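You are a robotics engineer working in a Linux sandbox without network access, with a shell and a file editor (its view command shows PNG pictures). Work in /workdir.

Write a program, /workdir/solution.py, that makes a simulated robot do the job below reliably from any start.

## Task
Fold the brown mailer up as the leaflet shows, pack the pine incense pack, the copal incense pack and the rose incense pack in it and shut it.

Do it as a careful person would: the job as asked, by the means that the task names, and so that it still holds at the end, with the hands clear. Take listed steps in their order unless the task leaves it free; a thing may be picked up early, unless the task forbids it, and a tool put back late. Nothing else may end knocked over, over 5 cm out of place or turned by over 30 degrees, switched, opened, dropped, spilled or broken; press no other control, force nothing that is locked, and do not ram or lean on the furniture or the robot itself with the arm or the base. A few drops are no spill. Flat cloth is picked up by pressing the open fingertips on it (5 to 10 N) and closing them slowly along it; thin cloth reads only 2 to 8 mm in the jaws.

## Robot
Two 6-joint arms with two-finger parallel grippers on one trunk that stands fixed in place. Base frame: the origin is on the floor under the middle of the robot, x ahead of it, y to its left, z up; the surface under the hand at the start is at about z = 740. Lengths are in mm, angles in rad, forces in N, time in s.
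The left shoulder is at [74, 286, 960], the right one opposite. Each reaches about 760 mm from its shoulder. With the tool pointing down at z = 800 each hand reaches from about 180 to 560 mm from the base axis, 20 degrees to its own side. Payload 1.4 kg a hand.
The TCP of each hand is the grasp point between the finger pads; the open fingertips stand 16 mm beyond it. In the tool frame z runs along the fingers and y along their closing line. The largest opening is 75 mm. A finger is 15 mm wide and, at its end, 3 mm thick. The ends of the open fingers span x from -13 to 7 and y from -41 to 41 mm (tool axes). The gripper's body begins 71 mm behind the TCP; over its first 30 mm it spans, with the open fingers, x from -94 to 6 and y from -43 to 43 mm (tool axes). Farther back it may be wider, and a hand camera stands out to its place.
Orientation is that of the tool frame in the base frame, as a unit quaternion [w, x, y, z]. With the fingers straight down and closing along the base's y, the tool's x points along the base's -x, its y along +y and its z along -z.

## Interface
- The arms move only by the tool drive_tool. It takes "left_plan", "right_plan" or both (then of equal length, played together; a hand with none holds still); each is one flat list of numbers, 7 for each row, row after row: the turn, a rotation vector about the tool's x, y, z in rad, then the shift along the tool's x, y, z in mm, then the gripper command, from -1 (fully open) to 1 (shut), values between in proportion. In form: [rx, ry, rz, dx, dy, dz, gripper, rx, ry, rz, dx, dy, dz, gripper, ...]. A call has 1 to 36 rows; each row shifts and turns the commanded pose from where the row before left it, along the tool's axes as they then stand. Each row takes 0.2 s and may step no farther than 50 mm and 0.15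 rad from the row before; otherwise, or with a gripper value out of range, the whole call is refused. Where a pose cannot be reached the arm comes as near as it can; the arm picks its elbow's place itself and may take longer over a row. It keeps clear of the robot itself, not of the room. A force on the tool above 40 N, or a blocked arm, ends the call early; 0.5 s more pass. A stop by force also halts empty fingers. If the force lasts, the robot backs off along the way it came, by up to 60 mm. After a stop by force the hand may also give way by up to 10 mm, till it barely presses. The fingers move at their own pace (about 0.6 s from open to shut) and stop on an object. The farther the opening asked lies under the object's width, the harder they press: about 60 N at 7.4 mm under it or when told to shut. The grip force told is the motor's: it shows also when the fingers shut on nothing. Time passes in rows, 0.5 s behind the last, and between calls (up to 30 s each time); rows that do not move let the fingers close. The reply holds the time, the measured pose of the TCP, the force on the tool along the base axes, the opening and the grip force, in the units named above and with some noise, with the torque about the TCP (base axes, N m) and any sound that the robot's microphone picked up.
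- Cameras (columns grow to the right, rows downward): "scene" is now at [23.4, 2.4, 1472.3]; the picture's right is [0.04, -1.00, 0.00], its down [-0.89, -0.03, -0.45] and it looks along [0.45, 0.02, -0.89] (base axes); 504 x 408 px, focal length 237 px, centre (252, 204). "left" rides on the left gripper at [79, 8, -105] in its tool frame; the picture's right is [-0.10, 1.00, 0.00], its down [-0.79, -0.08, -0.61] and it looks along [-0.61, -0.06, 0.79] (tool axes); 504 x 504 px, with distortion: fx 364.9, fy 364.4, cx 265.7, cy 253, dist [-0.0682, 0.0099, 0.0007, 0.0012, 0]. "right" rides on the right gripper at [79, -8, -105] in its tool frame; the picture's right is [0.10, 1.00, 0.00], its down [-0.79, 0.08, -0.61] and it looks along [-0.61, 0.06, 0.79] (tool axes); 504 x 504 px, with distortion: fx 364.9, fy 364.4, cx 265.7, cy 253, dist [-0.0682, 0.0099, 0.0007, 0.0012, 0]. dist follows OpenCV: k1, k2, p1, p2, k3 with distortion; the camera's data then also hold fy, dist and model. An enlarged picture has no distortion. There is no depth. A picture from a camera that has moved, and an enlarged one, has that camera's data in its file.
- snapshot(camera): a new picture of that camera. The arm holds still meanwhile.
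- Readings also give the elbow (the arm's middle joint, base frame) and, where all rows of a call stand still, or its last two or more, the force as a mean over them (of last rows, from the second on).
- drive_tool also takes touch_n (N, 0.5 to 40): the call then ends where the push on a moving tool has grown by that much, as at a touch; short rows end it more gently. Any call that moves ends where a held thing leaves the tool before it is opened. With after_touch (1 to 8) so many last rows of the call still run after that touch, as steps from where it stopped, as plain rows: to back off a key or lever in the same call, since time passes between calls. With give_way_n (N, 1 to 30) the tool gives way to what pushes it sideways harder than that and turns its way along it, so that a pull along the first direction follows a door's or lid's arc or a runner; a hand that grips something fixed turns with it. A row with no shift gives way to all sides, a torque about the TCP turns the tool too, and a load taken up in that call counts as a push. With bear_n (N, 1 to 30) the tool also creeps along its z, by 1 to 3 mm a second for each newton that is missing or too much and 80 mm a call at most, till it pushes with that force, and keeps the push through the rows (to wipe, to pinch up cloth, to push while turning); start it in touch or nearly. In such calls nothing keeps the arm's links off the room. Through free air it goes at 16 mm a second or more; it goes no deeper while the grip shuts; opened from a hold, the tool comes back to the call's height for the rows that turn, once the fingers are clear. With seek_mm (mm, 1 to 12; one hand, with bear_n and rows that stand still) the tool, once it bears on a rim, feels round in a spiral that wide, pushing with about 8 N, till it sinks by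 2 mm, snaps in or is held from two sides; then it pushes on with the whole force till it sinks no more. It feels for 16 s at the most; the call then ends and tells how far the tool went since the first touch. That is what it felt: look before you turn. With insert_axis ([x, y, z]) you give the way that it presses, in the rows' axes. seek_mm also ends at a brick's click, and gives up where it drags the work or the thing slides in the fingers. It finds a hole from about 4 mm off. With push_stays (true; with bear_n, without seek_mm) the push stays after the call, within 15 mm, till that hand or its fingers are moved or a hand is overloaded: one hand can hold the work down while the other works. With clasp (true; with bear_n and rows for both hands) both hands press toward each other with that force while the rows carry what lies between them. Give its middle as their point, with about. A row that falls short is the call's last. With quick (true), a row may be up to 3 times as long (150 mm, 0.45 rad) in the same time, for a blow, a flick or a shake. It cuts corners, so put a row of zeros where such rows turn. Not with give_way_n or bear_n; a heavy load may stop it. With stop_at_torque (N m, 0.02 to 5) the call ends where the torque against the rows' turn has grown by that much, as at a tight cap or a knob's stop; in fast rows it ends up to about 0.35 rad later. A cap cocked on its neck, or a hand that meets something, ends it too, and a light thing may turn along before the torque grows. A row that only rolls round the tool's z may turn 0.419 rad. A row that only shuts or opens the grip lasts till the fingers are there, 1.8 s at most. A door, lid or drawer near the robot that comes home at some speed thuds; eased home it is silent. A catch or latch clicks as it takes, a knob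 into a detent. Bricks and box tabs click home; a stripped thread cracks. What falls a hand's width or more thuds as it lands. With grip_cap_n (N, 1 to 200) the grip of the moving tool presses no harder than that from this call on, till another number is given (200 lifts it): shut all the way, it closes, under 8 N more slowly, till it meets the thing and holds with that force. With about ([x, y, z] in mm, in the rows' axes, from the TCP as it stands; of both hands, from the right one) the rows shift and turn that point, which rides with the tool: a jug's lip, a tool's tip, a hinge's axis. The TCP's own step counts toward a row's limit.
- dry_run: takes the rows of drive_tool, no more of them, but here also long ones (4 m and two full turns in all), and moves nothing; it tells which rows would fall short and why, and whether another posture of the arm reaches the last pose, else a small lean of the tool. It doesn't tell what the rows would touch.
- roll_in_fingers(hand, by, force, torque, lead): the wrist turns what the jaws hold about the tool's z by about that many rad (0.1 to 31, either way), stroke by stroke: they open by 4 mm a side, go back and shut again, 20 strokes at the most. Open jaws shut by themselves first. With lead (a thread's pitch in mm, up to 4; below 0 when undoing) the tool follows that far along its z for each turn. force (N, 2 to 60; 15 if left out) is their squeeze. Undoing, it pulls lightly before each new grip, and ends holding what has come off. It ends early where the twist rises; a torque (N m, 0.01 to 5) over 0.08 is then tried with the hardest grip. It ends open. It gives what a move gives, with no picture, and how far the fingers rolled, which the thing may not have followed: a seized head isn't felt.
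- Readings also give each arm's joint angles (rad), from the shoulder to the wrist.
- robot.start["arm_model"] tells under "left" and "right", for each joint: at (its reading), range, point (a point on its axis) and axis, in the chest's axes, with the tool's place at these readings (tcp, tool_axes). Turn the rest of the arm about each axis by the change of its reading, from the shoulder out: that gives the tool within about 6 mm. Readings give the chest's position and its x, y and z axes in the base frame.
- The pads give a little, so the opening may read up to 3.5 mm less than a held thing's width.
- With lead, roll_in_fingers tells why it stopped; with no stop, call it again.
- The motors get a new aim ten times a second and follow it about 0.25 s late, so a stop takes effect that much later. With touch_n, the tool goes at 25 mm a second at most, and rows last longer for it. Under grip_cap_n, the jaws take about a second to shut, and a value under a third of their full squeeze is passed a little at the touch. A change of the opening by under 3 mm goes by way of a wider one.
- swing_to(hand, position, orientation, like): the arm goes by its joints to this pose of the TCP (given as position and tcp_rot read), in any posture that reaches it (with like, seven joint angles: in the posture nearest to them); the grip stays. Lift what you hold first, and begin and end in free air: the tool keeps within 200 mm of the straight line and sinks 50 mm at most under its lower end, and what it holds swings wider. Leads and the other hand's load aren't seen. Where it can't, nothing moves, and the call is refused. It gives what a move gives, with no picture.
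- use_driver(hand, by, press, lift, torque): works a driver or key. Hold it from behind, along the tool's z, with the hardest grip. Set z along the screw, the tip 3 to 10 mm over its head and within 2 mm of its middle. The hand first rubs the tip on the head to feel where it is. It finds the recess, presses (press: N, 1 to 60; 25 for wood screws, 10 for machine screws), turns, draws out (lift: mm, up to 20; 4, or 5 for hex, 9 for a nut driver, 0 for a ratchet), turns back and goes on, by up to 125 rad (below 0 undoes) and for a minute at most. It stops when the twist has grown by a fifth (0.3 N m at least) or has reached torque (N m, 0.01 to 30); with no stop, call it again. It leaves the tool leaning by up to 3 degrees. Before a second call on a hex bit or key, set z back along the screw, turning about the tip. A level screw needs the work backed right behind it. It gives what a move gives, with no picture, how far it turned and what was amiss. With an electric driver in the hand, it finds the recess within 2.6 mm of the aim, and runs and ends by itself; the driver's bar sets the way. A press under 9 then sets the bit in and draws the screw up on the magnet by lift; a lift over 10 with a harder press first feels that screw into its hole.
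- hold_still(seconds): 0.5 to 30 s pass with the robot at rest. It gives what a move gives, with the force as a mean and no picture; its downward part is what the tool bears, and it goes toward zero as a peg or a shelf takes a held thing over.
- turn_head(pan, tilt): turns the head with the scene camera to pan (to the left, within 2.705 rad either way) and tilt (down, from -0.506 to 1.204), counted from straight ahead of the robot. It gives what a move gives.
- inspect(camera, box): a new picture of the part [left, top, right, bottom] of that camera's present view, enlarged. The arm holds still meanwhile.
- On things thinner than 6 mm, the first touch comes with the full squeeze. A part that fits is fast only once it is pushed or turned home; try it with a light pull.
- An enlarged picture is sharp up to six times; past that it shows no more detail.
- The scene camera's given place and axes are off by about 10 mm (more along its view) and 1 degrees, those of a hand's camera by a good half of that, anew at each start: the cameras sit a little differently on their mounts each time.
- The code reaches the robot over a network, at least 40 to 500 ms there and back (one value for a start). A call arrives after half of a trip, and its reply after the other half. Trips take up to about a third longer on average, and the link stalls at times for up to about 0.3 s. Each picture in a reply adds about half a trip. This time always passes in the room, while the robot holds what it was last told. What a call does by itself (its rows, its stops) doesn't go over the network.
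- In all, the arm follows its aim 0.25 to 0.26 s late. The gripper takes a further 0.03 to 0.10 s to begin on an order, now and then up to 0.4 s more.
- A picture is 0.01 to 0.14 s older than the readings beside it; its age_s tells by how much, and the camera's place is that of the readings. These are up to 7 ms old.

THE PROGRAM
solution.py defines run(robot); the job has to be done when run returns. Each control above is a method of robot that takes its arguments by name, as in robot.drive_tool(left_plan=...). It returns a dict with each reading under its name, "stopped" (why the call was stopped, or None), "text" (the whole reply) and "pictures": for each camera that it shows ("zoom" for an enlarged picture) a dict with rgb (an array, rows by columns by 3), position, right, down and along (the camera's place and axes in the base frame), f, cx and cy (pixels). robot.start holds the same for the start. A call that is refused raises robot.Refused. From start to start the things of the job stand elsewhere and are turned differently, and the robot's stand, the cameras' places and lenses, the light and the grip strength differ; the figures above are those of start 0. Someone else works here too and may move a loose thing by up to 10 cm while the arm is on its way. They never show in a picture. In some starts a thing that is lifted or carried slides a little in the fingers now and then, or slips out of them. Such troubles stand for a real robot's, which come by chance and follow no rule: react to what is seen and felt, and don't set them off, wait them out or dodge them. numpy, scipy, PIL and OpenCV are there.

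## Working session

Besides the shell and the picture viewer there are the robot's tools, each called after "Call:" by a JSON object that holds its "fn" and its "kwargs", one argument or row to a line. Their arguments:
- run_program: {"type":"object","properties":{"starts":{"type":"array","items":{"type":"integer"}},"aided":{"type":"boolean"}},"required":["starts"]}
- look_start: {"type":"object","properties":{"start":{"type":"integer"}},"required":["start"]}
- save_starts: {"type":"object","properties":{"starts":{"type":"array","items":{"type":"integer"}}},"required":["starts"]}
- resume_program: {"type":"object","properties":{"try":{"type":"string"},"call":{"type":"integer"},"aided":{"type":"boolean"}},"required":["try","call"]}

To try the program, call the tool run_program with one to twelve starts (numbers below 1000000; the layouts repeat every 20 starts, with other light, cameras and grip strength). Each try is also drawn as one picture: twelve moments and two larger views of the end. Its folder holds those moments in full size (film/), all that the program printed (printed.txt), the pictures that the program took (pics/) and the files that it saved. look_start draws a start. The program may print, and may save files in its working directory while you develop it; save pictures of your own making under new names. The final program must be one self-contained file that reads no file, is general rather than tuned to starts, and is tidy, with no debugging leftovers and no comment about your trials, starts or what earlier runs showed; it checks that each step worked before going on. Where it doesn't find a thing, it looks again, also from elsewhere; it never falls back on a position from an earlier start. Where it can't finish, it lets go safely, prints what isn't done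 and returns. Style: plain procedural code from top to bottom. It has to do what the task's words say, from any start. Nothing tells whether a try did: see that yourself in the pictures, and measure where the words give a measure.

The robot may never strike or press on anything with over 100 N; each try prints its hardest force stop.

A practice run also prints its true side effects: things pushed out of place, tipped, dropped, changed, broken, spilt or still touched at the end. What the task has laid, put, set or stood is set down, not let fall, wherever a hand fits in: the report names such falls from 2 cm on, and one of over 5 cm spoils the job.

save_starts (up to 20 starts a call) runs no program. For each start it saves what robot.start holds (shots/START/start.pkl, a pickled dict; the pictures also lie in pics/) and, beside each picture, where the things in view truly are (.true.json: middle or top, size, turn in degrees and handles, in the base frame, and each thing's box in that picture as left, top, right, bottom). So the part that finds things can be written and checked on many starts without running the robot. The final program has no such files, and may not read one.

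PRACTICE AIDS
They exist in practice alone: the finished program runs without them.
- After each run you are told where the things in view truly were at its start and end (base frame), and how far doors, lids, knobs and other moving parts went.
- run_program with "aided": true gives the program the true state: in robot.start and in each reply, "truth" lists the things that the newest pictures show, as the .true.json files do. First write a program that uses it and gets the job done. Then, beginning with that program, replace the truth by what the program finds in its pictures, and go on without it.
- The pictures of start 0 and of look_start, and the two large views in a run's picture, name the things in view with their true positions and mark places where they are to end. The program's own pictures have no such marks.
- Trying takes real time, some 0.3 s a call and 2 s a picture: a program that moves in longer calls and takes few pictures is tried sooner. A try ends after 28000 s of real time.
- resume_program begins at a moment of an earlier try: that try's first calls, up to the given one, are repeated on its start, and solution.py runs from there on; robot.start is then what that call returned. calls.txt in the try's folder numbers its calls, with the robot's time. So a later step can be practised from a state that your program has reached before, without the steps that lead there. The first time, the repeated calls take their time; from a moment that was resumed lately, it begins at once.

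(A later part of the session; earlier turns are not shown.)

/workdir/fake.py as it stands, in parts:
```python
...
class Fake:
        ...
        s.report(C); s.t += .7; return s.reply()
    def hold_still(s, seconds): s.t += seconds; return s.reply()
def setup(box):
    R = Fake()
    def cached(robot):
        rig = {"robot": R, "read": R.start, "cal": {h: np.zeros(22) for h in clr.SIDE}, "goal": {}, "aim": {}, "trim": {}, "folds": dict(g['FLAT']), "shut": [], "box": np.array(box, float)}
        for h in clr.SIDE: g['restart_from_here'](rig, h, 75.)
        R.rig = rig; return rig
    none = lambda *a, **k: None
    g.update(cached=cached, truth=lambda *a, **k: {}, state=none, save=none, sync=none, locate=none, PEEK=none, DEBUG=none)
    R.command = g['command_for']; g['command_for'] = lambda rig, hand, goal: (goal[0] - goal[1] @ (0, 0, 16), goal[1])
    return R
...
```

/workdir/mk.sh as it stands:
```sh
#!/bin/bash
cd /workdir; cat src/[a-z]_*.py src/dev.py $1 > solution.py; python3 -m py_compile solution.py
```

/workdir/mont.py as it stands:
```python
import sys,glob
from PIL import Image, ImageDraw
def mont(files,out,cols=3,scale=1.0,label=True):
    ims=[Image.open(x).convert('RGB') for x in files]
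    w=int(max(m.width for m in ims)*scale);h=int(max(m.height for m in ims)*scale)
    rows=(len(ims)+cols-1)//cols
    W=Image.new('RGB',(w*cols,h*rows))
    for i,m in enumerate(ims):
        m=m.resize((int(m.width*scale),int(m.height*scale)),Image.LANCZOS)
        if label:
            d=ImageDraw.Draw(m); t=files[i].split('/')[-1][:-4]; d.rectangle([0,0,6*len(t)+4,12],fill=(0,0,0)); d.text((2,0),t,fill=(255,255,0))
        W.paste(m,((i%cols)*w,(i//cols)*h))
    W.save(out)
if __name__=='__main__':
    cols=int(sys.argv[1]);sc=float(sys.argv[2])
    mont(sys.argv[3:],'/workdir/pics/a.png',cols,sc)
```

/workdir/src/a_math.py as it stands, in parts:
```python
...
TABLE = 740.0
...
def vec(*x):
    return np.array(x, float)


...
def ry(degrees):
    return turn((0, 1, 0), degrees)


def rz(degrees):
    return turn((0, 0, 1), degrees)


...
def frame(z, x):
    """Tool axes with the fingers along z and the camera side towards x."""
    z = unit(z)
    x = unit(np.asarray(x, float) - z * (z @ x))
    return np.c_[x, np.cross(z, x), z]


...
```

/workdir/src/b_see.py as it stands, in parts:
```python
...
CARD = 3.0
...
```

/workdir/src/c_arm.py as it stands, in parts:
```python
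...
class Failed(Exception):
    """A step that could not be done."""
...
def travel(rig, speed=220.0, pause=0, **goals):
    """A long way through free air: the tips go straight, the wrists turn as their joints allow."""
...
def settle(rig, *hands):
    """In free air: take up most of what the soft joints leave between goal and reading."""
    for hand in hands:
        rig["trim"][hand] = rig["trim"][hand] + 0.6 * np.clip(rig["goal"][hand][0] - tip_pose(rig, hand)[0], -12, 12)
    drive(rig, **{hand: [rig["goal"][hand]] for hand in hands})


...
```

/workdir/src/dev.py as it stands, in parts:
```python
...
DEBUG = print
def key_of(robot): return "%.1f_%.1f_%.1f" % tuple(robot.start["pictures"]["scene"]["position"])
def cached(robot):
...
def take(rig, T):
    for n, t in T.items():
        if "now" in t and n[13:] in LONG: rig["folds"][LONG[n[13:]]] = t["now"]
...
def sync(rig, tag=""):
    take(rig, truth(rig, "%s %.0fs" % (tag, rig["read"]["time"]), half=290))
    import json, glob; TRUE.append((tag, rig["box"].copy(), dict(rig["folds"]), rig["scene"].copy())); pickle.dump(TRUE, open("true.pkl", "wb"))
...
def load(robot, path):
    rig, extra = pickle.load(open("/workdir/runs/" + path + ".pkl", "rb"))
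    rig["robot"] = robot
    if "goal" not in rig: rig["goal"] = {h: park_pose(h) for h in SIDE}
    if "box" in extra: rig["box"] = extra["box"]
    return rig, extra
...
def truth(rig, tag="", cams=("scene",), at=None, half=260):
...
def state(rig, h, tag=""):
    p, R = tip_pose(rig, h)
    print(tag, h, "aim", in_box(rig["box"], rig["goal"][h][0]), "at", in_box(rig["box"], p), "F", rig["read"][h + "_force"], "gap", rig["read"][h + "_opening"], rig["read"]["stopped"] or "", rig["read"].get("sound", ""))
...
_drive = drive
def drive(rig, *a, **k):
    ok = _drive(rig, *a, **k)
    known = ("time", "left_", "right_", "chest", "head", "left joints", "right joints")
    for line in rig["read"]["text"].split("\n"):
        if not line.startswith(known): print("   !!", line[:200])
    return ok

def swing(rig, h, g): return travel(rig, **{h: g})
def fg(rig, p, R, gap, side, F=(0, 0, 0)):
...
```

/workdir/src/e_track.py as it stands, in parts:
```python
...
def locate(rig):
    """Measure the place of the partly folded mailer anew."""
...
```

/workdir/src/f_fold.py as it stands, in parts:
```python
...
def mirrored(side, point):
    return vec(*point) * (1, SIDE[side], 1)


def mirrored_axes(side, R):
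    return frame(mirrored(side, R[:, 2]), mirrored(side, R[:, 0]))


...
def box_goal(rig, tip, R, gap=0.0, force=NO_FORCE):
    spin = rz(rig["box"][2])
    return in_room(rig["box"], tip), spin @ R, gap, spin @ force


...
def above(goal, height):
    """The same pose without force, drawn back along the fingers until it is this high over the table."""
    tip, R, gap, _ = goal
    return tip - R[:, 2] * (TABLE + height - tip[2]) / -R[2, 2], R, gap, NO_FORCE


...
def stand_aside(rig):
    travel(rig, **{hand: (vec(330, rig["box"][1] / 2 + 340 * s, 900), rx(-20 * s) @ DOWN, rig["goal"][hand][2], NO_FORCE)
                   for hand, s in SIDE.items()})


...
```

Call:
{"fn": "run_program", "kwargs": {
  "starts": [3,4,7],
  "aided": true
}}

```text
start 3: the program ran to its end; ended at 85 s after 49 calls; force stops 2, the hardest at 40 N; side effects: order mailer is still touched; picture: runs/034_start3/film.png
truly, at the start (base frame, mm): brown mailer middle [362.0, -10.0, 741.0], turned -93.0 degrees; pine incense pack middle [450.0, 313.0, 748.0], turned -72.0 degrees; brown mailer inside top [366.0, -10.0, 743.0], turned -93.0 degrees; copal incense pack middle [530.0, -226.0, 748.0], turned -79.0 degrees; rose incense pack middle [392.0, -311.0, 748.0], turned -89.0 degrees; brown mailer right inner wall middle [352.0, -236.0, 741.0], turned to -0.0 degrees (shut 90.0, open 0.0); brown mailer right wall top middle [353.0, -198.0, 741.0], turned to -0.0 degrees (shut 90.0, open 0.0); brown mailer right outer wall middle [355.0, -159.0, 741.0], turned to -0.0 degrees (shut 90.0, open 0.0); brown mailer right back ear middle [437.0, -145.0, 741.0], turned to 0.0 degrees (shut 90.0, open 0.0); brown mailer right front ear middle [275.0, -137.0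, 741.0], turned to -0.0 degrees (shut 90.0, open 0.0); brown mailer right lid wing middle [519.0, -145.0, 741.0], turned to 0.0 degrees (shut 90.0, open 0.0); mould wall middle [377.0, -455.0, 763.0], turned -90.0 degrees; blue t-shirt middle [489.0, 640.0, 742.0], its own corners (two of the hem, then the upper outer ends) [[229.0, 822.0, 742.0], [229.0, 458.0, 743.0], [616.0, 365.0, 743.0], [616.0, 915.0, 743.0]], the middle of its top edge [713.0, 640.0, 742.0], 100% lying open; mould wall middle [346.0, -455.0, 763.0], turned -90.0 degrees; mould wall middle [408.0, -455.0, 763.0], turned -90.0 degrees; mould wall middle [315.0, -455.0, 763.0], turned -90.0 degrees
truly, at the end (base frame, mm): brown mailer middle [366.0, -7.0, 741.0], turned -89.0 degrees; pine incense pack middle [450.0, 313.0, 748.0], turned -72.0 degrees; copal incense pack middle [504.0, -197.0, 748.0], turned -77.0 degrees; rose incense pack middle [392.0, -311.0, 748.0], turned -89.0 degrees; brown mailer right lid wing middle [532.0, -131.0, 742.0], turned to 0.0 degrees (shut 90.0, open 0.0); brown mailer front wall middle [283.0, -9.0, 742.0], turned to 0.2 degrees (shut 90.0, open 0.0); brown mailer back wall middle [449.0, -5.0, 741.0], turned to 0.0 degrees (shut 90.0, open 0.0); brown mailer right back ear middle [450.0, -136.0, 742.0], turned to 0.1 degrees (shut 90.0, open 0.0); brown mailer left front ear middle [282.0, 122.0, 742.0], turned to 0.1 degrees (shut 90.0, open 0.0); brown mailer lid middle [531.0, -4.0, 742.0], turned to -0.0 degrees (shut 90.0, open 0.0); brown mailer tuck flap middle [608.0, -2.0, 741.0], turned to 0.0 degrees (shut 90.0, open 0.0); brown mailer left outer wall middle [363.0, 142.0, 741.0], turned to -0.0 degrees (shut 90.0, open 0.0); brown mailer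 right front ear middle [288.0, -140.0, 742.0], turned to 0.1 degrees (shut 90.0, open 0.0); brown mailer right outer wall middle [369.0, -156.0, 742.0], turned to 0.0 degrees (shut 90.0, open 0.0); brown mailer left wall top middle [362.0, 180.0, 742.0], turned to 0.4 degrees (shut 90.0, open 0.0); brown mailer right wall top middle [370.0, -195.0, 742.0], turned to 0.3 degrees (shut 90.0, open 0.0)
truly, parts that move: brown mailer right inner wall turns from 90 (shut) to 0 (open) degrees: -0 at the start, -0 to 50 on the way, 21.8 at the end; brown mailer right wall top turns from 90 (shut) to 0 (open) degrees: -0 at the start, -1.5 to 0.4 on the way, 0.3 at the end; brown mailer right outer wall turns from 90 (shut) to 0 (open) degrees: -0 at the start, -0.1 to 0.1 on the way, 0 at the end; brown mailer right back ear turns from 90 (shut) to 0 (open) degrees: 0 at the start, 0 to 0.1 on the way, 0.1 at the end; brown mailer right front ear turns from 90 (shut) to 0 (open) degrees: -0 at the start, -0 to 0.1 on the way, 0.1 at the end; brown mailer right lid wing turns from 90 (shut) to 0 (open) degrees: 0 at the start, 0 to 0.2 on the way, 0 at the end; brown mailer left inner wall turns from 90 (shut) to 0 (open) degrees: -0 at the start, -0 to -0 on the way, -0 at the end; brown mailer left wall top turns from 90 (shut) to 0 (open) degrees: -0 at the start, -0 to 0.4 on the way, 0.4 at the end
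he measured one
   !! stops so far: 2, the hardest at 40 N
   push back short -13.9 miss [15.2 -1.7  6.3] [1.4, 0.0, -1.8] [-4.7  0.2 -0.8]
      peek | Ri=21.8 | 367 -9 742 yaw -90 tilt 0
   !! stops so far: 2, the hardest at 40 N
   !! stops so far: 2, the hardest at 40 N
pushB 64s | Ri=21.8 | 367 -9 741 yaw -90 tilt 0
   !! stops so far: 2, the hardest at 40 N
   !! right hand out of reach, approached as far as the arm can: row 2 (row 2: the arm can't take that pose from this posture; short by 18.0 mm and 0.0 rad)
   !! stops so far: 2, the hardest at 40 N
   !! stops so far: 2, the hardest at 40 N
   push back short -7.4 miss [ 8.5 -3.4  5.7] [4.6, -1.8, 0.8] [-3.   0.1 -0.5]
      peek |  | 366 -7 741 yaw -89 tilt 0
   !! stops so far: 2, the hardest at 40 N
   !! stops so far: 2, the hardest at 40 N
pushB 77s |  | 366 -7 741 yaw -89 tilt 0
   !! stops so far: 2, the hardest at 40 N
   !! stops so far: 2, the hardest at 40 N
   !! right hand out of reach, approached as far as the arm can: row 4 (row 4: joint 3 at its end (1 is at the shoulder); short by 8.0 mm and 0.017 rad)
   !! stops so far: 2, the hardest at 40 N
   push back short 185.5 miss [-171.4   10.1   96.5] [7.4, -3.3, 9.0] [-3.   0.1 -0.5]
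   !! right hand out of reach, approached as far as the arm can: row 1 (row 1: joint 3 at its end (1 is at the shoulder); short by 10.0 mm and 0.017 rad)
   !! stops so far: 2, the hardest at 40 N
   push back short 180.6 miss [-169.8    8.9   76.9] [11.3, -6.3, 14.9] [-6.   0.2  0. ]
   !! right hand out of reach, approached as far as the arm can: row 1 (row 1: joint 3 at its end (1 is at the shoulder); short by 11.0 mm and 0.017 rad)
   !! stops so far: 2, the hardest at 40 N
   push back short 172.8 miss [-158.     9.1   99.1] [16.0, -12.1, 10.3] [-8.9  0.3  0.5]
   !! right hand out of reach, approached as far as the arm can: row 1 (row 1: joint 3 at its end (1 is at the shoulder); short by 10.0 mm and 0.017 rad)
   !! stops so far: 2, the hardest at 40 N
      peek |  | 366 -7 741 yaw -89 tilt 0
   !! right hand out of reach, approached as far as the arm can: row 1 (row 1: joint 3 at its end (1 is at the shoulder); short by 20.0 mm and 0.035 rad)
   !! stops so far: 3, the hardest at 40 N
   !! stopped in row 2 (right hand): the arm was blocked (hand on something outside); the commanded pose is now the measured one
EXC Refused('row 1 steps farther than a row can; nothing moved') [('main', 1082), ('push_back', 918), ('drive', 1051), ('drive', 541)]

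start 4: the program ran to its end; ended at 95 s after 57 calls; force stops 1, the hardest at 40 N; side effects: none; picture: runs/034_start4/film.png
truly, at the start (base frame, mm): brown mailer middle [353.0, -4.0, 741.0], turned -89.0 degrees; pine incense pack middle [460.0, 311.0, 748.0], turned -107.0 degrees; brown mailer inside top [357.0, -3.0, 743.0], turned -89.0 degrees; copal incense pack middle [556.0, -210.0, 748.0], turned -102.0 degrees; rose incense pack middle [509.0, -299.0, 748.0], turned 102.0 degrees; mould wall middle [315.0, -455.0, 763.0], turned -90.0 degrees; mould wall middle [346.0, -455.0, 763.0], turned -90.0 degrees; mould wall middle [377.0, -455.0, 763.0], turned -90.0 degrees; mould wall middle [408.0, -455.0, 763.0], turned -90.0 degrees; rammer middle [446.0, -455.0, 771.0], turned -90.0 degrees; parts rack middle [420.0, -455.0, 749.0], turned -90.0 degrees; rammer middle [486.0, -455.0, 771.0], turned -90.0 degrees; brown mailer left front ear middle [270.0, 126.0, 741.0], turned to -0.0 degrees (shut 90.0, open 0.0); brown mailer front wall middle [271.0, -5.0, 741.0], turned to -0.0 degrees (shut 90.0, open 0.0); rammer middle [526.0, -455.0, 771.0], turned -90.0 degrees; brown mailer left outer wall middle [351.0, 145.0, 741.0], turned to -0.0 degrees (shut 90.0, open 0.0)
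truly, at the end (base frame, mm): brown mailer middle [360.0, 1.0, 742.0], turned -87.0 degrees; pine incense pack middle [460.0, 311.0, 748.0], turned -107.0 degrees; brown mailer inside top [364.0, 1.0, 743.0], turned -87.0 degrees; copal incense pack middle [544.0, -178.0, 748.0], turned -68.0 degrees; rose incense pack middle [617.0, -188.0, 748.0], turned 112.0 degrees; mould wall middle [315.0, -455.0, 763.0], turned -90.0 degrees; mould wall middle [346.0, -455.0, 763.0], turned -90.0 degrees; brown mailer left inner wall middle [350.0, 226.0, 742.0], turned to 0.1 degrees (shut 90.0, open 0.0); mould wall middle [377.0, -455.0, 763.0], turned -90.0 degrees; mould wall middle [408.0, -455.0, 763.0], turned -90.0 degrees; brown mailer right inner wall middle [370.0, -223.0, 752.0], turned to 16.9 degrees (shut 90.0, open 0.0); brown mailer left wall top middle [351.0, 188.0, 742.0], turned to 0.5 degrees (shut 90.0, open 0.0); rammer middle [446.0, -455.0, 771.0], turned -90.0 degrees; parts rack middle [420.0, -455.0, 749.0], turned -90.0 degrees; brown mailer right wall top middle [368.0, -187.0, 742.0], turned to 0.6 degrees (shut 90.0, open 0.0); rammer middle [486.0, -455.0, 771.0], turned -90.0 degrees
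truly, parts that move: brown mailer left front ear turns from 90 (shut) to 0 (open) degrees: -0 at the start, -0 to 0.2 on the way, 0.2 at the end; brown mailer front wall turns from 90 (shut) to 0 (open) degrees: -0 at the start, -0 to 0.2 on the way, 0.2 at the end; brown mailer left outer wall turns from 90 (shut) to 0 (open) degrees: -0 at the start, -0 to 0.2 on the way, -0 at the end; brown mailer left inner wall turns from 90 (shut) to 0 (open) degrees: -0 at the start, -0 to 0.1 on the way, 0.1 at the end; brown mailer right inner wall turns from 90 (shut) to 0 (open) degrees: -0 at the start, -0 to 49.4 on the way, 16.9 at the end; brown mailer left wall top turns from 90 (shut) to 0 (open) degrees: -0 at the start, -0 to 0.6 on the way, 0.5 at the end; brown mailer right wall top turns from 90 (shut) to 0 (open) degrees: -0 at the start, -1.5 to 1.4 on the way, 0.6 at the end; brown mailer right outer wall turns from 90 (shut) to 0 (open) degrees: -0 at the start, -0.1 to 0.2 on the way, 0 at the end
.  -0.2  0. ]
   !! right hand out of reach, approached as far as the arm can: row 1 (row 1: joint 3 at its end (1 is at the shoulder); short by 10.0 mm and 0.0 rad)
   push back short 170.4 miss [-147.1    4.2  147.4] [5.1, -3.0, 1.7] [-8.9 -0.3  0.5]
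   !! right hand out of reach, approached as far as the arm can: row 1 (row 1: joint 3 at its end (1 is at the shoulder); short by 10.0 mm and 0.0 rad)
      peek |  | 364 -2 741 yaw -88 tilt 0
   !! right hand out of reach, approached as far as the arm can: row 1 (row 1: joint 3 at its end (1 is at the shoulder); short by 20.0 mm and 0.017 rad)
pushB 75s | Ri=16.8 Rt=0.8 | 364 -2 741 yaw -88 tilt 0
   !! stops so far: 1, the hardest at 40 N
   !! stopped in row 7 (left hand): the force on the tool passed its limit at 40 N (the readings are from after the stop); the commanded pose is now the measured one
   !! stops so far: 2, the hardest at 40 N
   !! stopped in row 27 (right hand): the arm was blocked; the commanded pose is now the measured one
   push back short 92.0 miss [-89.1 -19.   24.6] [-0.7, -0.2, -0.1] [-3.  -0.1 -0.5]
   !! right hand out of reach, approached as far as the arm can: row 1 (row 1: joint 3, 4 at its end (1 is at the shoulder); short by 15.0 mm and 0.017 rad)
   !! stops so far: 2, the hardest at 40 N
   push back short 92.0 miss [-89.  -18.9  24.8] [-2.2, 1.5, 0.5] [-6.  -0.2  0. ]
   !! right hand out of reach, approached as far as the arm can: row 1 (row 1: joint 3, 4 at its end (1 is at the shoulder); short by 15.0 mm and 0.017 rad)
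   !! stops so far: 2, the hardest at 40 N
   push back short 91.4 miss [-88.8 -18.7  22.7] [2.1, -0.5, 0.6] [-8.9 -0.3  0.5]
   !! right hand out of reach, approached as far as the arm can: row 1 (row 1: joint 3, 4 at its end (1 is at the shoulder); short by 14.0 mm and 0.017 rad)
   !! stops so far: 2, the hardest at 40 N
      peek |  | 364 0 741 yaw -87 tilt 0
   !! right hand out of reach, approached as far as the arm can: row 1 (row 1: joint 3, 4 at its end (1 is at the shoulder); short by 11.0 mm and 0.035 rad)
   !! stops so far: 2, the hardest at 40 N
   !! right hand out of reach, approached as far as the arm can: row 2 (row 2: joint 4 at its end (1 is at the shoulder); short by 13.0 mm and 0.017 rad)
   !! stops so far: 2, the hardest at 40 N
pushB 89s |  | 364 0 741 yaw -87 tilt 0
   !! stops so far: 2, the hardest at 40 N
   !! stops so far: 2, the hardest at 40 N
B 94s | Ri=16.9 | 360 1 742 yaw -87 tilt 0
   locate [5.1 5.2 1.5] 245 125

start 7: the program ran to its end; ended at 99 s after 55 calls; force stops 1, the hardest at 44 N; side effects: none; picture: runs/034_start7/film.png
truly, at the start (base frame, mm): brown mailer middle [365.0, 4.0, 741.0], turned -93.0 degrees; pine incense pack middle [396.0, 336.0, 748.0], turned -79.0 degrees; brown mailer inside top [369.0, 4.0, 743.0], turned -93.0 degrees; copal incense pack middle [611.0, -210.0, 748.0], turned -64.0 degrees; rose incense pack middle [531.0, -310.0, 748.0], turned 91.0 degrees; mould wall middle [315.0, -455.0, 763.0], turned -90.0 degrees; mould wall middle [346.0, -455.0, 763.0], turned -90.0 degrees; brown mailer left front ear middle [290.0, 138.0, 741.0], turned to -0.0 degrees (shut 90.0, open 0.0); mould wall middle [377.0, -455.0, 763.0], turned -90.0 degrees; brown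 mailer front wall middle [282.0, 8.0, 741.0], turned to 0.0 degrees (shut 90.0, open 0.0); mould wall middle [408.0, -455.0, 763.0], turned -90.0 degrees; brown mailer left outer wall middle [372.0, 153.0, 741.0], turned to -0.0 degrees (shut 90.0, open 0.0); brown mailer left wall top middle [374.0, 192.0, 741.0], turned to -0.0 degrees (shut 90.0, open 0.0); rammer middle [446.0, -455.0, 771.0], turned -90.0 degrees; parts rack middle [420.0, -455.0, 749.0], turned -90.0 degrees; brown mailer left inner wall middle [375.0, 230.0, 741.0], turned to -0.0 degrees (shut 90.0, open 0.0)
truly, at the end (base frame, mm): brown mailer middle [369.0, 4.0, 742.0], turned -91.0 degrees; pine incense pack middle [396.0, 336.0, 748.0], turned -79.0 degrees; brown mailer inside top [373.0, 4.0, 743.0], turned -91.0 degrees; copal incense pack middle [607.0, -181.0, 748.0], turned -89.0 degrees; rose incense pack middle [552.0, -230.0, 748.0], turned 80.0 degrees; mould wall middle [346.0, -455.0, 763.0], turned -90.0 degrees; mould wall middle [315.0, -455.0, 763.0], turned -90.0 degrees; mould wall middle [377.0, -455.0, 763.0], turned -90.0 degrees; mould wall middle [408.0, -455.0, 763.0], turned -90.0 degrees; brown mailer right inner wall middle [364.0, -219.0, 754.0], turned to 20.5 degrees (shut 90.0, open 0.0); brown mailer left inner wall middle [374.0, 230.0, 742.0], turned to 0.1 degrees (shut 90.0, open 0.0); rammer middle [446.0, -455.0, 771.0], turned -90.0 degrees; parts rack middle [420.0, -455.0, 749.0], turned -90.0 degrees; brown mailer left wall top middle [373.0, 192.0, 742.0], turned to 0.5 degrees (shut 90.0, open 0.0); rammer middle [486.0, -455.0, 771.0], turned -90.0 degrees; brown mailer right wall top middle [365.0, -184.0, 742.0], turned to 0.3 degrees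 (shut 90.0, open 0.0)
truly, parts that move: brown mailer left front ear turns from 90 (shut) to 0 (open) degrees: -0 at the start, -0 to 0.2 on the way, 0.2 at the end; brown mailer front wall turns from 90 (shut) to 0 (open) degrees: 0 at the start, 0 to 0.1 on the way, 0.1 at the end; brown mailer left outer wall turns from 90 (shut) to 0 (open) degrees: -0 at the start, -0 to 0.2 on the way, -0 at the end; brown mailer left wall top turns from 90 (shut) to 0 (open) degrees: -0 at the start, -0 to 0.5 on the way, 0.5 at the end; brown mailer left inner wall turns from 90 (shut) to 0 (open) degrees: -0 at the start, -0 to 0.1 on the way, 0.1 at the end; brown mailer right inner wall turns from 90 (shut) to 0 (open) degrees: -0 at the start, -0 to 50 on the way, 20.5 at the end; brown mailer right wall top turns from 90 (shut) to 0 (open) degrees: -0 at the start, -1.1 to 0.4 on the way, 0.3 at the end; brown mailer right outer wall turns from 90 (shut) to 0 (open) degrees: -0 at the start, -0.1 to 0.2 on the way, -0 at the end
    peek | Ri=50.0 | 364 2 742 yaw -93 tilt 0
   pinch gaps [67.8, 71.7] [0.0, 0.0]
      peek | Ri=20.6 | 368 2 741 yaw -93 tilt 0
liftB 48s | Ri=20.6 | 370 1 742 yaw -92 tilt 0
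   push back short -16.9 miss [18.  -2.   4.9] [6.4, -1.0, -2.1] [-4.7  0.3 -0.8]
      peek | Ri=20.6 | 370 1 741 yaw -92 tilt 0
pushB 66s | Ri=20.6 | 370 1 741 yaw -92 tilt 0
   !! stops so far: 1
   !! stopped in row 22 (right hand): the arm was blocked; the commanded pose is now the measured one
   push back short 123.2 miss [-111.9  -12.2   74.6] [-1.0, -0.6, -0.3] [-3.   0.2 -0.5]
   !! right hand out of reach, approached as far as the arm can: row 1 (row 1: joint 3 at its end (1 is at the shoulder); short by 15.0 mm and 0.017 rad)
   !! stops so far: 1
   push back short 122.6 miss [-111.4  -11.9   74.4] [-1.1, 0.5, -1.0] [-6.   0.3  0. ]
   !! right hand out of reach, approached as far as the arm can: row 1 (row 1: joint 3 at its end (1 is at the shoulder); short by 15.0 mm and 0.017 rad)
   !! stops so far: 1
   push back short 120.6 miss [-109.2  -11.9   74.9] [-1.9, 1.3, -0.3] [-8.9  0.5  0.5]
   !! right hand out of reach, approached as far as the arm can: row 1 (row 1: joint 3 at its end (1 is at the shoulder); short by 14.0 mm and 0.017 rad)
   !! stops so far: 1
      peek |  | 370 1 741 yaw -92 tilt 0
   !! right hand out of reach, approached as far as the arm can: row 1 (row 1: joint 3 at its end (1 is at the shoulder); short by 25.0 mm and 0.052 rad)
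   !! stops so far: 1
   !! right hand out of reach, approached as far as the arm can: row 3 (row 3: joint 4 at its end (1 is at the shoulder); short by 25.0 mm and 0.017 rad)
   !! stops so far: 1
pushB 80s |  | 370 1 741 yaw -92 tilt 0
   !! stops so far: 1
   !! stops so far: 1
   !! stops so far: 2, the hardest at 44 N
   !! stopped in row 7 (left hand): the force on the tool passed its limit at 44 N (the readings are from after the stop); the commanded pose is now the measured one
   push back short 195.7 miss [-171.2   35.6  156.1] [-2.4, -0.4, 0.6] [-3.   0.2 -0.5]
   !! stops so far: 2, the hardest at 44 N
   push back short -20.1 miss [21.3 -6.2  5. ] [-3.4, 0.9, -0.9] [-6.   0.3  0. ]
      peek |  | 370 4 741 yaw -91 tilt 0
   !! stops so far: 2, the hardest at 44 N
   !! stops so far: 2, the hardest at 44 N
pushB 92s |  | 370 4 741 yaw -91 tilt 0
   !! stops so far: 2, the hardest at 44 N
   !! stops so far: 2, the hardest at 44 N
B 98s | Ri=20.5 | 369 4 742 yaw -91 tilt 0
   locate [2.9 1.1 1.4] 221 101
```

```bash
cd /workdir; for s in 3 4 7; do head -7 runs/034_start$s/printed.txt; done; ls runs/034_start3/pics | head -20;  python3 mont.py 2 1.2 $(ls runs/034_start3/pics/*zoom.png | sed -n 2,3p) $(ls runs/034_start7/pics/*zoom.png | sed -n 2,3p)
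```

```text
[370.8  -9.3  -2.1] 41
   pinch gaps [71.8] [65.1]
      peek | Ri=50.0 | 361 -10 742 yaw -92 tilt 0
   !! stops so far: 1, the hardest at 40 N
   !! stopped in row 12 (right hand): the force on the tool passed its limit at 40 N (the readings are from after the stop); the commanded pose is now the measured one
   pinch gaps [70.2, 69.9] [27.8, 34.8]
      peek | Ri=21.9 | 365 -10 742 yaw -92 tilt 0
[357.6   3.3   2.1] 33
   pinch gaps [69.7] [65.2]
      peek | Ri=49.4 | 353 -5 742 yaw -89 tilt 0
   pinch gaps [69.6, 69.0] [0.0, 0.0]
      peek | Ri=16.5 Rt=1.4 | 356 -4 742 yaw -89 tilt 0
liftB 47s | Ri=16.6 Rt=0.9 | 363 -4 742 yaw -90 tilt 0
   push back short -16.2 miss [17.6 -3.1  6.6] [4.3, -0.2, -1.1] [-4.7 -0.2 -0.8]
[359.5   1.6  -3.3] 41
   pinch gaps [67.5] [65.3]
      peek | Ri=50.0 | 364 2 742 yaw -93 tilt 0
   pinch gaps [67.8, 71.7] [0.0, 0.0]
      peek | Ri=20.6 | 368 2 741 yaw -93 tilt 0
liftB 48s | Ri=20.6 | 370 1 742 yaw -92 tilt 0
   push back short -16.9 miss [18.  -2.   4.9] [6.4, -1.0, -2.1] [-4.7  0.3 -0.8]
000_left.json
000_left.png
000_right.json
000_right.png
000_scene.json
000_scene.png
010_zoom.json
010_zoom.png
023_zoom.json
023_zoom.png
029_zoom.json
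029_zoom.png
040_zoom.json
040_zoom.png
043_zoom.json
043_zoom.png
049_zoom.json
049_zoom.png
052_zoom.json
052_zoom.png
```

View /workdir/pics/a.png

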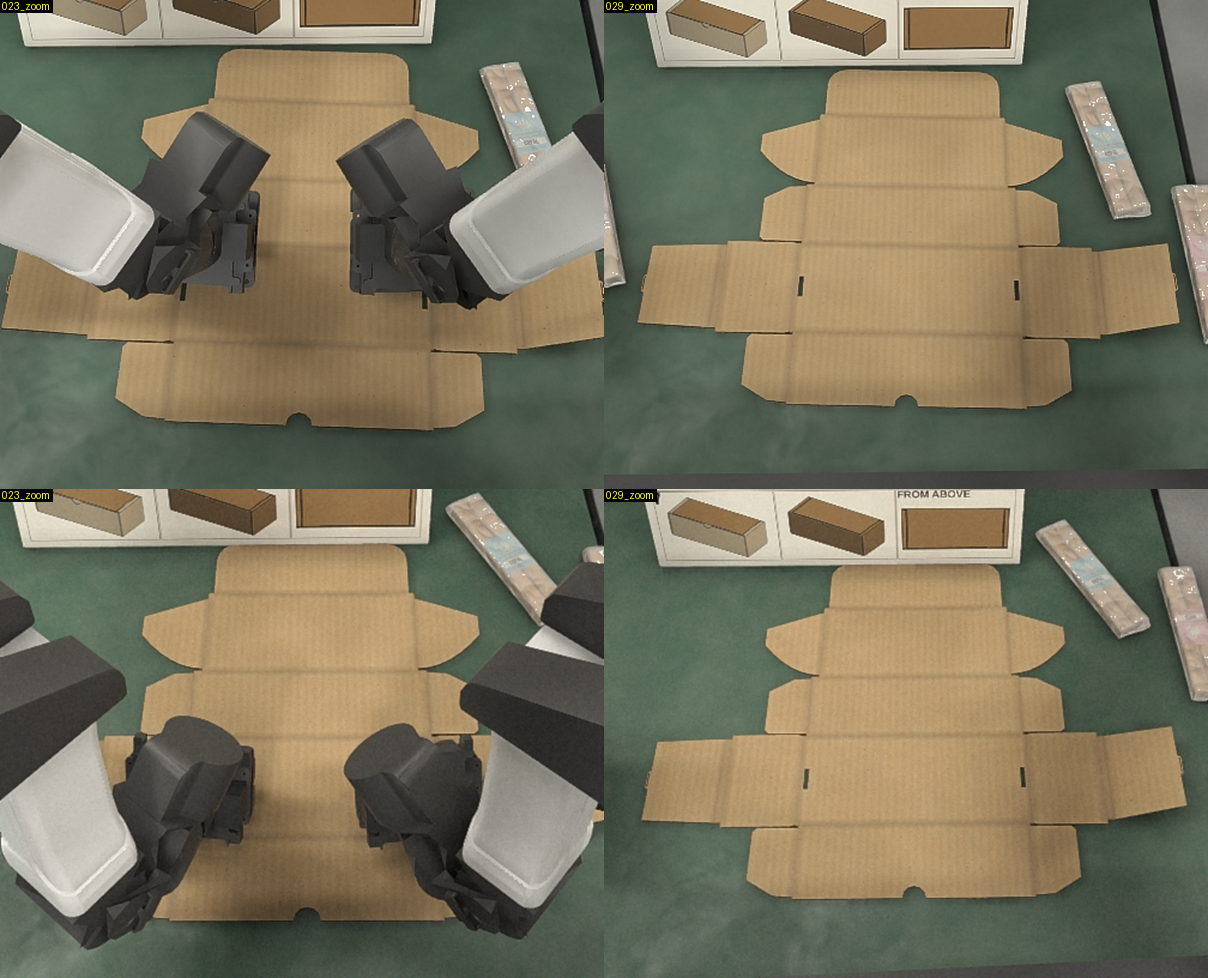

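```bash
cd /workdir
python3 - <<'EOF'
s=open('src/dev.py').read()
a=s.index('def drive(rig'); b=s.index('def swing')
s=s[:a]+'''STRICT = [True]
def drive(rig, *a, **k):
    ok = _drive(rig, *a, **k)
    known = ("time", "left_", "right_", "chest", "head", "left joints", "right joints", "stops so far")
    for line in rig["read"]["text"].split("\\n"):
        if not line.startswith(known): print("   !!", line[:170])
    if not ok and STRICT[0]:
        state(rig, "left"); state(rig, "right"); sync(rig, "abort"); raise Failed("drive")
    return ok

'''+s[b:]
s=s.replace('''    take(rig, truth(rig, "%s %.0fs" % (tag, rig["read"]["time"]), half=290))''','''    take(rig, truth(rig, "%s %.0fs" % (tag, rig["read"]["time"]), half=200))''')
s=s.replace('def key_of','START = {}\ndef key_of')
s+='''
def which(robot):
    import glob
    for f in glob.glob("/workdir/shots/*/start.pkl"):
        if np.allclose(pickle.load(open(f, "rb"))["pictures"]["scene"]["position"], robot.start["pictures"]["scene"]["position"]): return int(f.split("/")[-2])
'''
open('src/dev.py','w').write(s)
s=open('fake.py').read()
s=s.replace("g.update(cached=cached,","g.update(which=lambda r: int(sys.argv[4]) if len(sys.argv) > 4 else 3, cached=cached,")
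open('fake.py','w').write(s)
EOF
cat > e.py <<'EOF'
def pose(rig, side, angle, gap, press, v=124, splay=0, rise=0):
    out = vec(1, 0, 0); spin = ry(-angle)
    inner = vec(116.2, v, CARD + rise) - out * (71.5 if gap > 74 else 70)
    return box_goal(rig, mirrored(side, inner + spin @ out * gap / 2), mirrored_axes(side, spin @ frame((0, -splay, -1), (0, 1, 0))), gap, vec(0, 0, -press))
def seen(rig, hand):
    T = {t["name"]: t for t in rig["robot"].snapshot(camera=hand).get("truth", [])}
    return "B%s e%s g%.1f" % (T.get("brown mailer back wall", {}).get("now"), T.get("brown mailer %s back ear" % hand, {}).get("now"), rig["read"][hand + "_opening"])
def grab(rig, side, cap, first=-2.5, **k):
    over = pose(rig, side, first, 75.0, 0, **k)
    travel(rig, **{side: above(over, 60)}); drive(rig, **{side: [above(over, over[0][2] - TABLE + 8)]}); settle(rig, side)
    drive(rig, 70, **{side: [over, pose(rig, side, first, 75.0, 24, **k)]})
    rig["shut"] = rig["shut"] + [side]
    drive(rig, cap=cap, **{side: [rig["goal"][side]]}); print("  shut", seen(rig, side), end="; ")
def roll(rig, side, angles, speed, **k):
    for a in angles:
        a0 = np.degrees(np.arcsin(-(rz(-rig["box"][2]) @ rig["goal"][side][1])[0, 2])) * -1
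        drive(rig, speed, **{side: [pose(rig, side, x, 70.0, 24, **k) for x in np.linspace(a0, a, int(abs(a - a0) / 9) + 2)[1:]]}); print(a, seen(rig, side), end="; ")
        if rig["read"][side + "_opening"] < 58: break
    print(); return a
def release(rig, side, a, **k):
    drive(rig, 140, **{side: [pose(rig, side, a * .65, 70.0, 24, **k), pose(rig, side, a * .3, 70.0, 10, **k)]})
    rig["shut"] = [s for s in rig["shut"] if s != side]; last = pose(rig, side, a * .3, 75.0, 0, rise=3, **k)
    drive(rig, 140, cap=200, **{side: [last, above(last, 90)]})
def main(robot):
    rig = cached(robot); n = which(robot); stand_aside(rig)
    if n == 7:
        grab(rig, "left", 16); roll(rig, "left", (4, 12), 30)
        grab(rig, "right", 16, 5, v=127); 
        drive(rig, 140, **{"left": [pose(rig, "left", 12, 70.0, 10)]}); rig["shut"] = ["right"]; last = pose(rig, "left", 12, 75.0, 0, rise=3)
        drive(rig, 140, left=[last, above(last, 100)])
        a = roll(rig, "right", (8, 20, 35, 50), 50, v=127); release(rig, "right", a, v=127)
    else:
        cap, angles, speed, k = {3: (27, (4, 11, 18, 25, 32, 40, 50), 50, {}), 4: (16, (15, 30, 50), 15, {}), 6: (18, (4, 11, 18, 25, 32, 40, 50), 50, dict(v=121, splay=-0.08))}[n]
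        for _ in range(2):
            grab(rig, "right", cap, **k); a = roll(rig, "right", angles, speed, **k); done = rig["read"]["right_opening"] > 58
            release(rig, "right", a, **k); stand_aside(rig); sync(rig, "rest")
            if done or rig["folds"]["back"] > 7: break
            locate(rig)
    stand_aside(rig); sync(rig, "end")
EOF
./mk.sh e.py; sed -i 's/    def hold_still(s, seconds)/    def snapshot(s, camera): return {}\n    def hold_still(s, seconds)/' fake.py; for n in 7 4 6; do python3 fake.py 358 0 0 $n; done
```

```text
  shut BNone eNone g75.0; 4 BNone eNone g70.0; 12 BNone eNone g70.0; 
  shut BNone eNone g75.0; 8 BNone eNone g70.0; 20 BNone eNone g70.0; 35 BNone eNone g70.0; 50 BNone eNone g70.0; 
fake ok, 37 s, 22 calls
  shut BNone eNone g75.0; 15 BNone eNone g70.0; 30 BNone eNone g70.0; 50 BNone eNone g70.0; 
fake ok, 30 s, 13 calls
  shut BNone eNone g75.0; 4 BNone eNone g70.0; 11 BNone eNone g70.0; 18 BNone eNone g70.0; 25 BNone eNone g70.0; 32 BNone eNone g70.0; 40 BNone eNone g70.0; 50 BNone eNone g70.0; 
fake ok, 27 s, 17 calls
```

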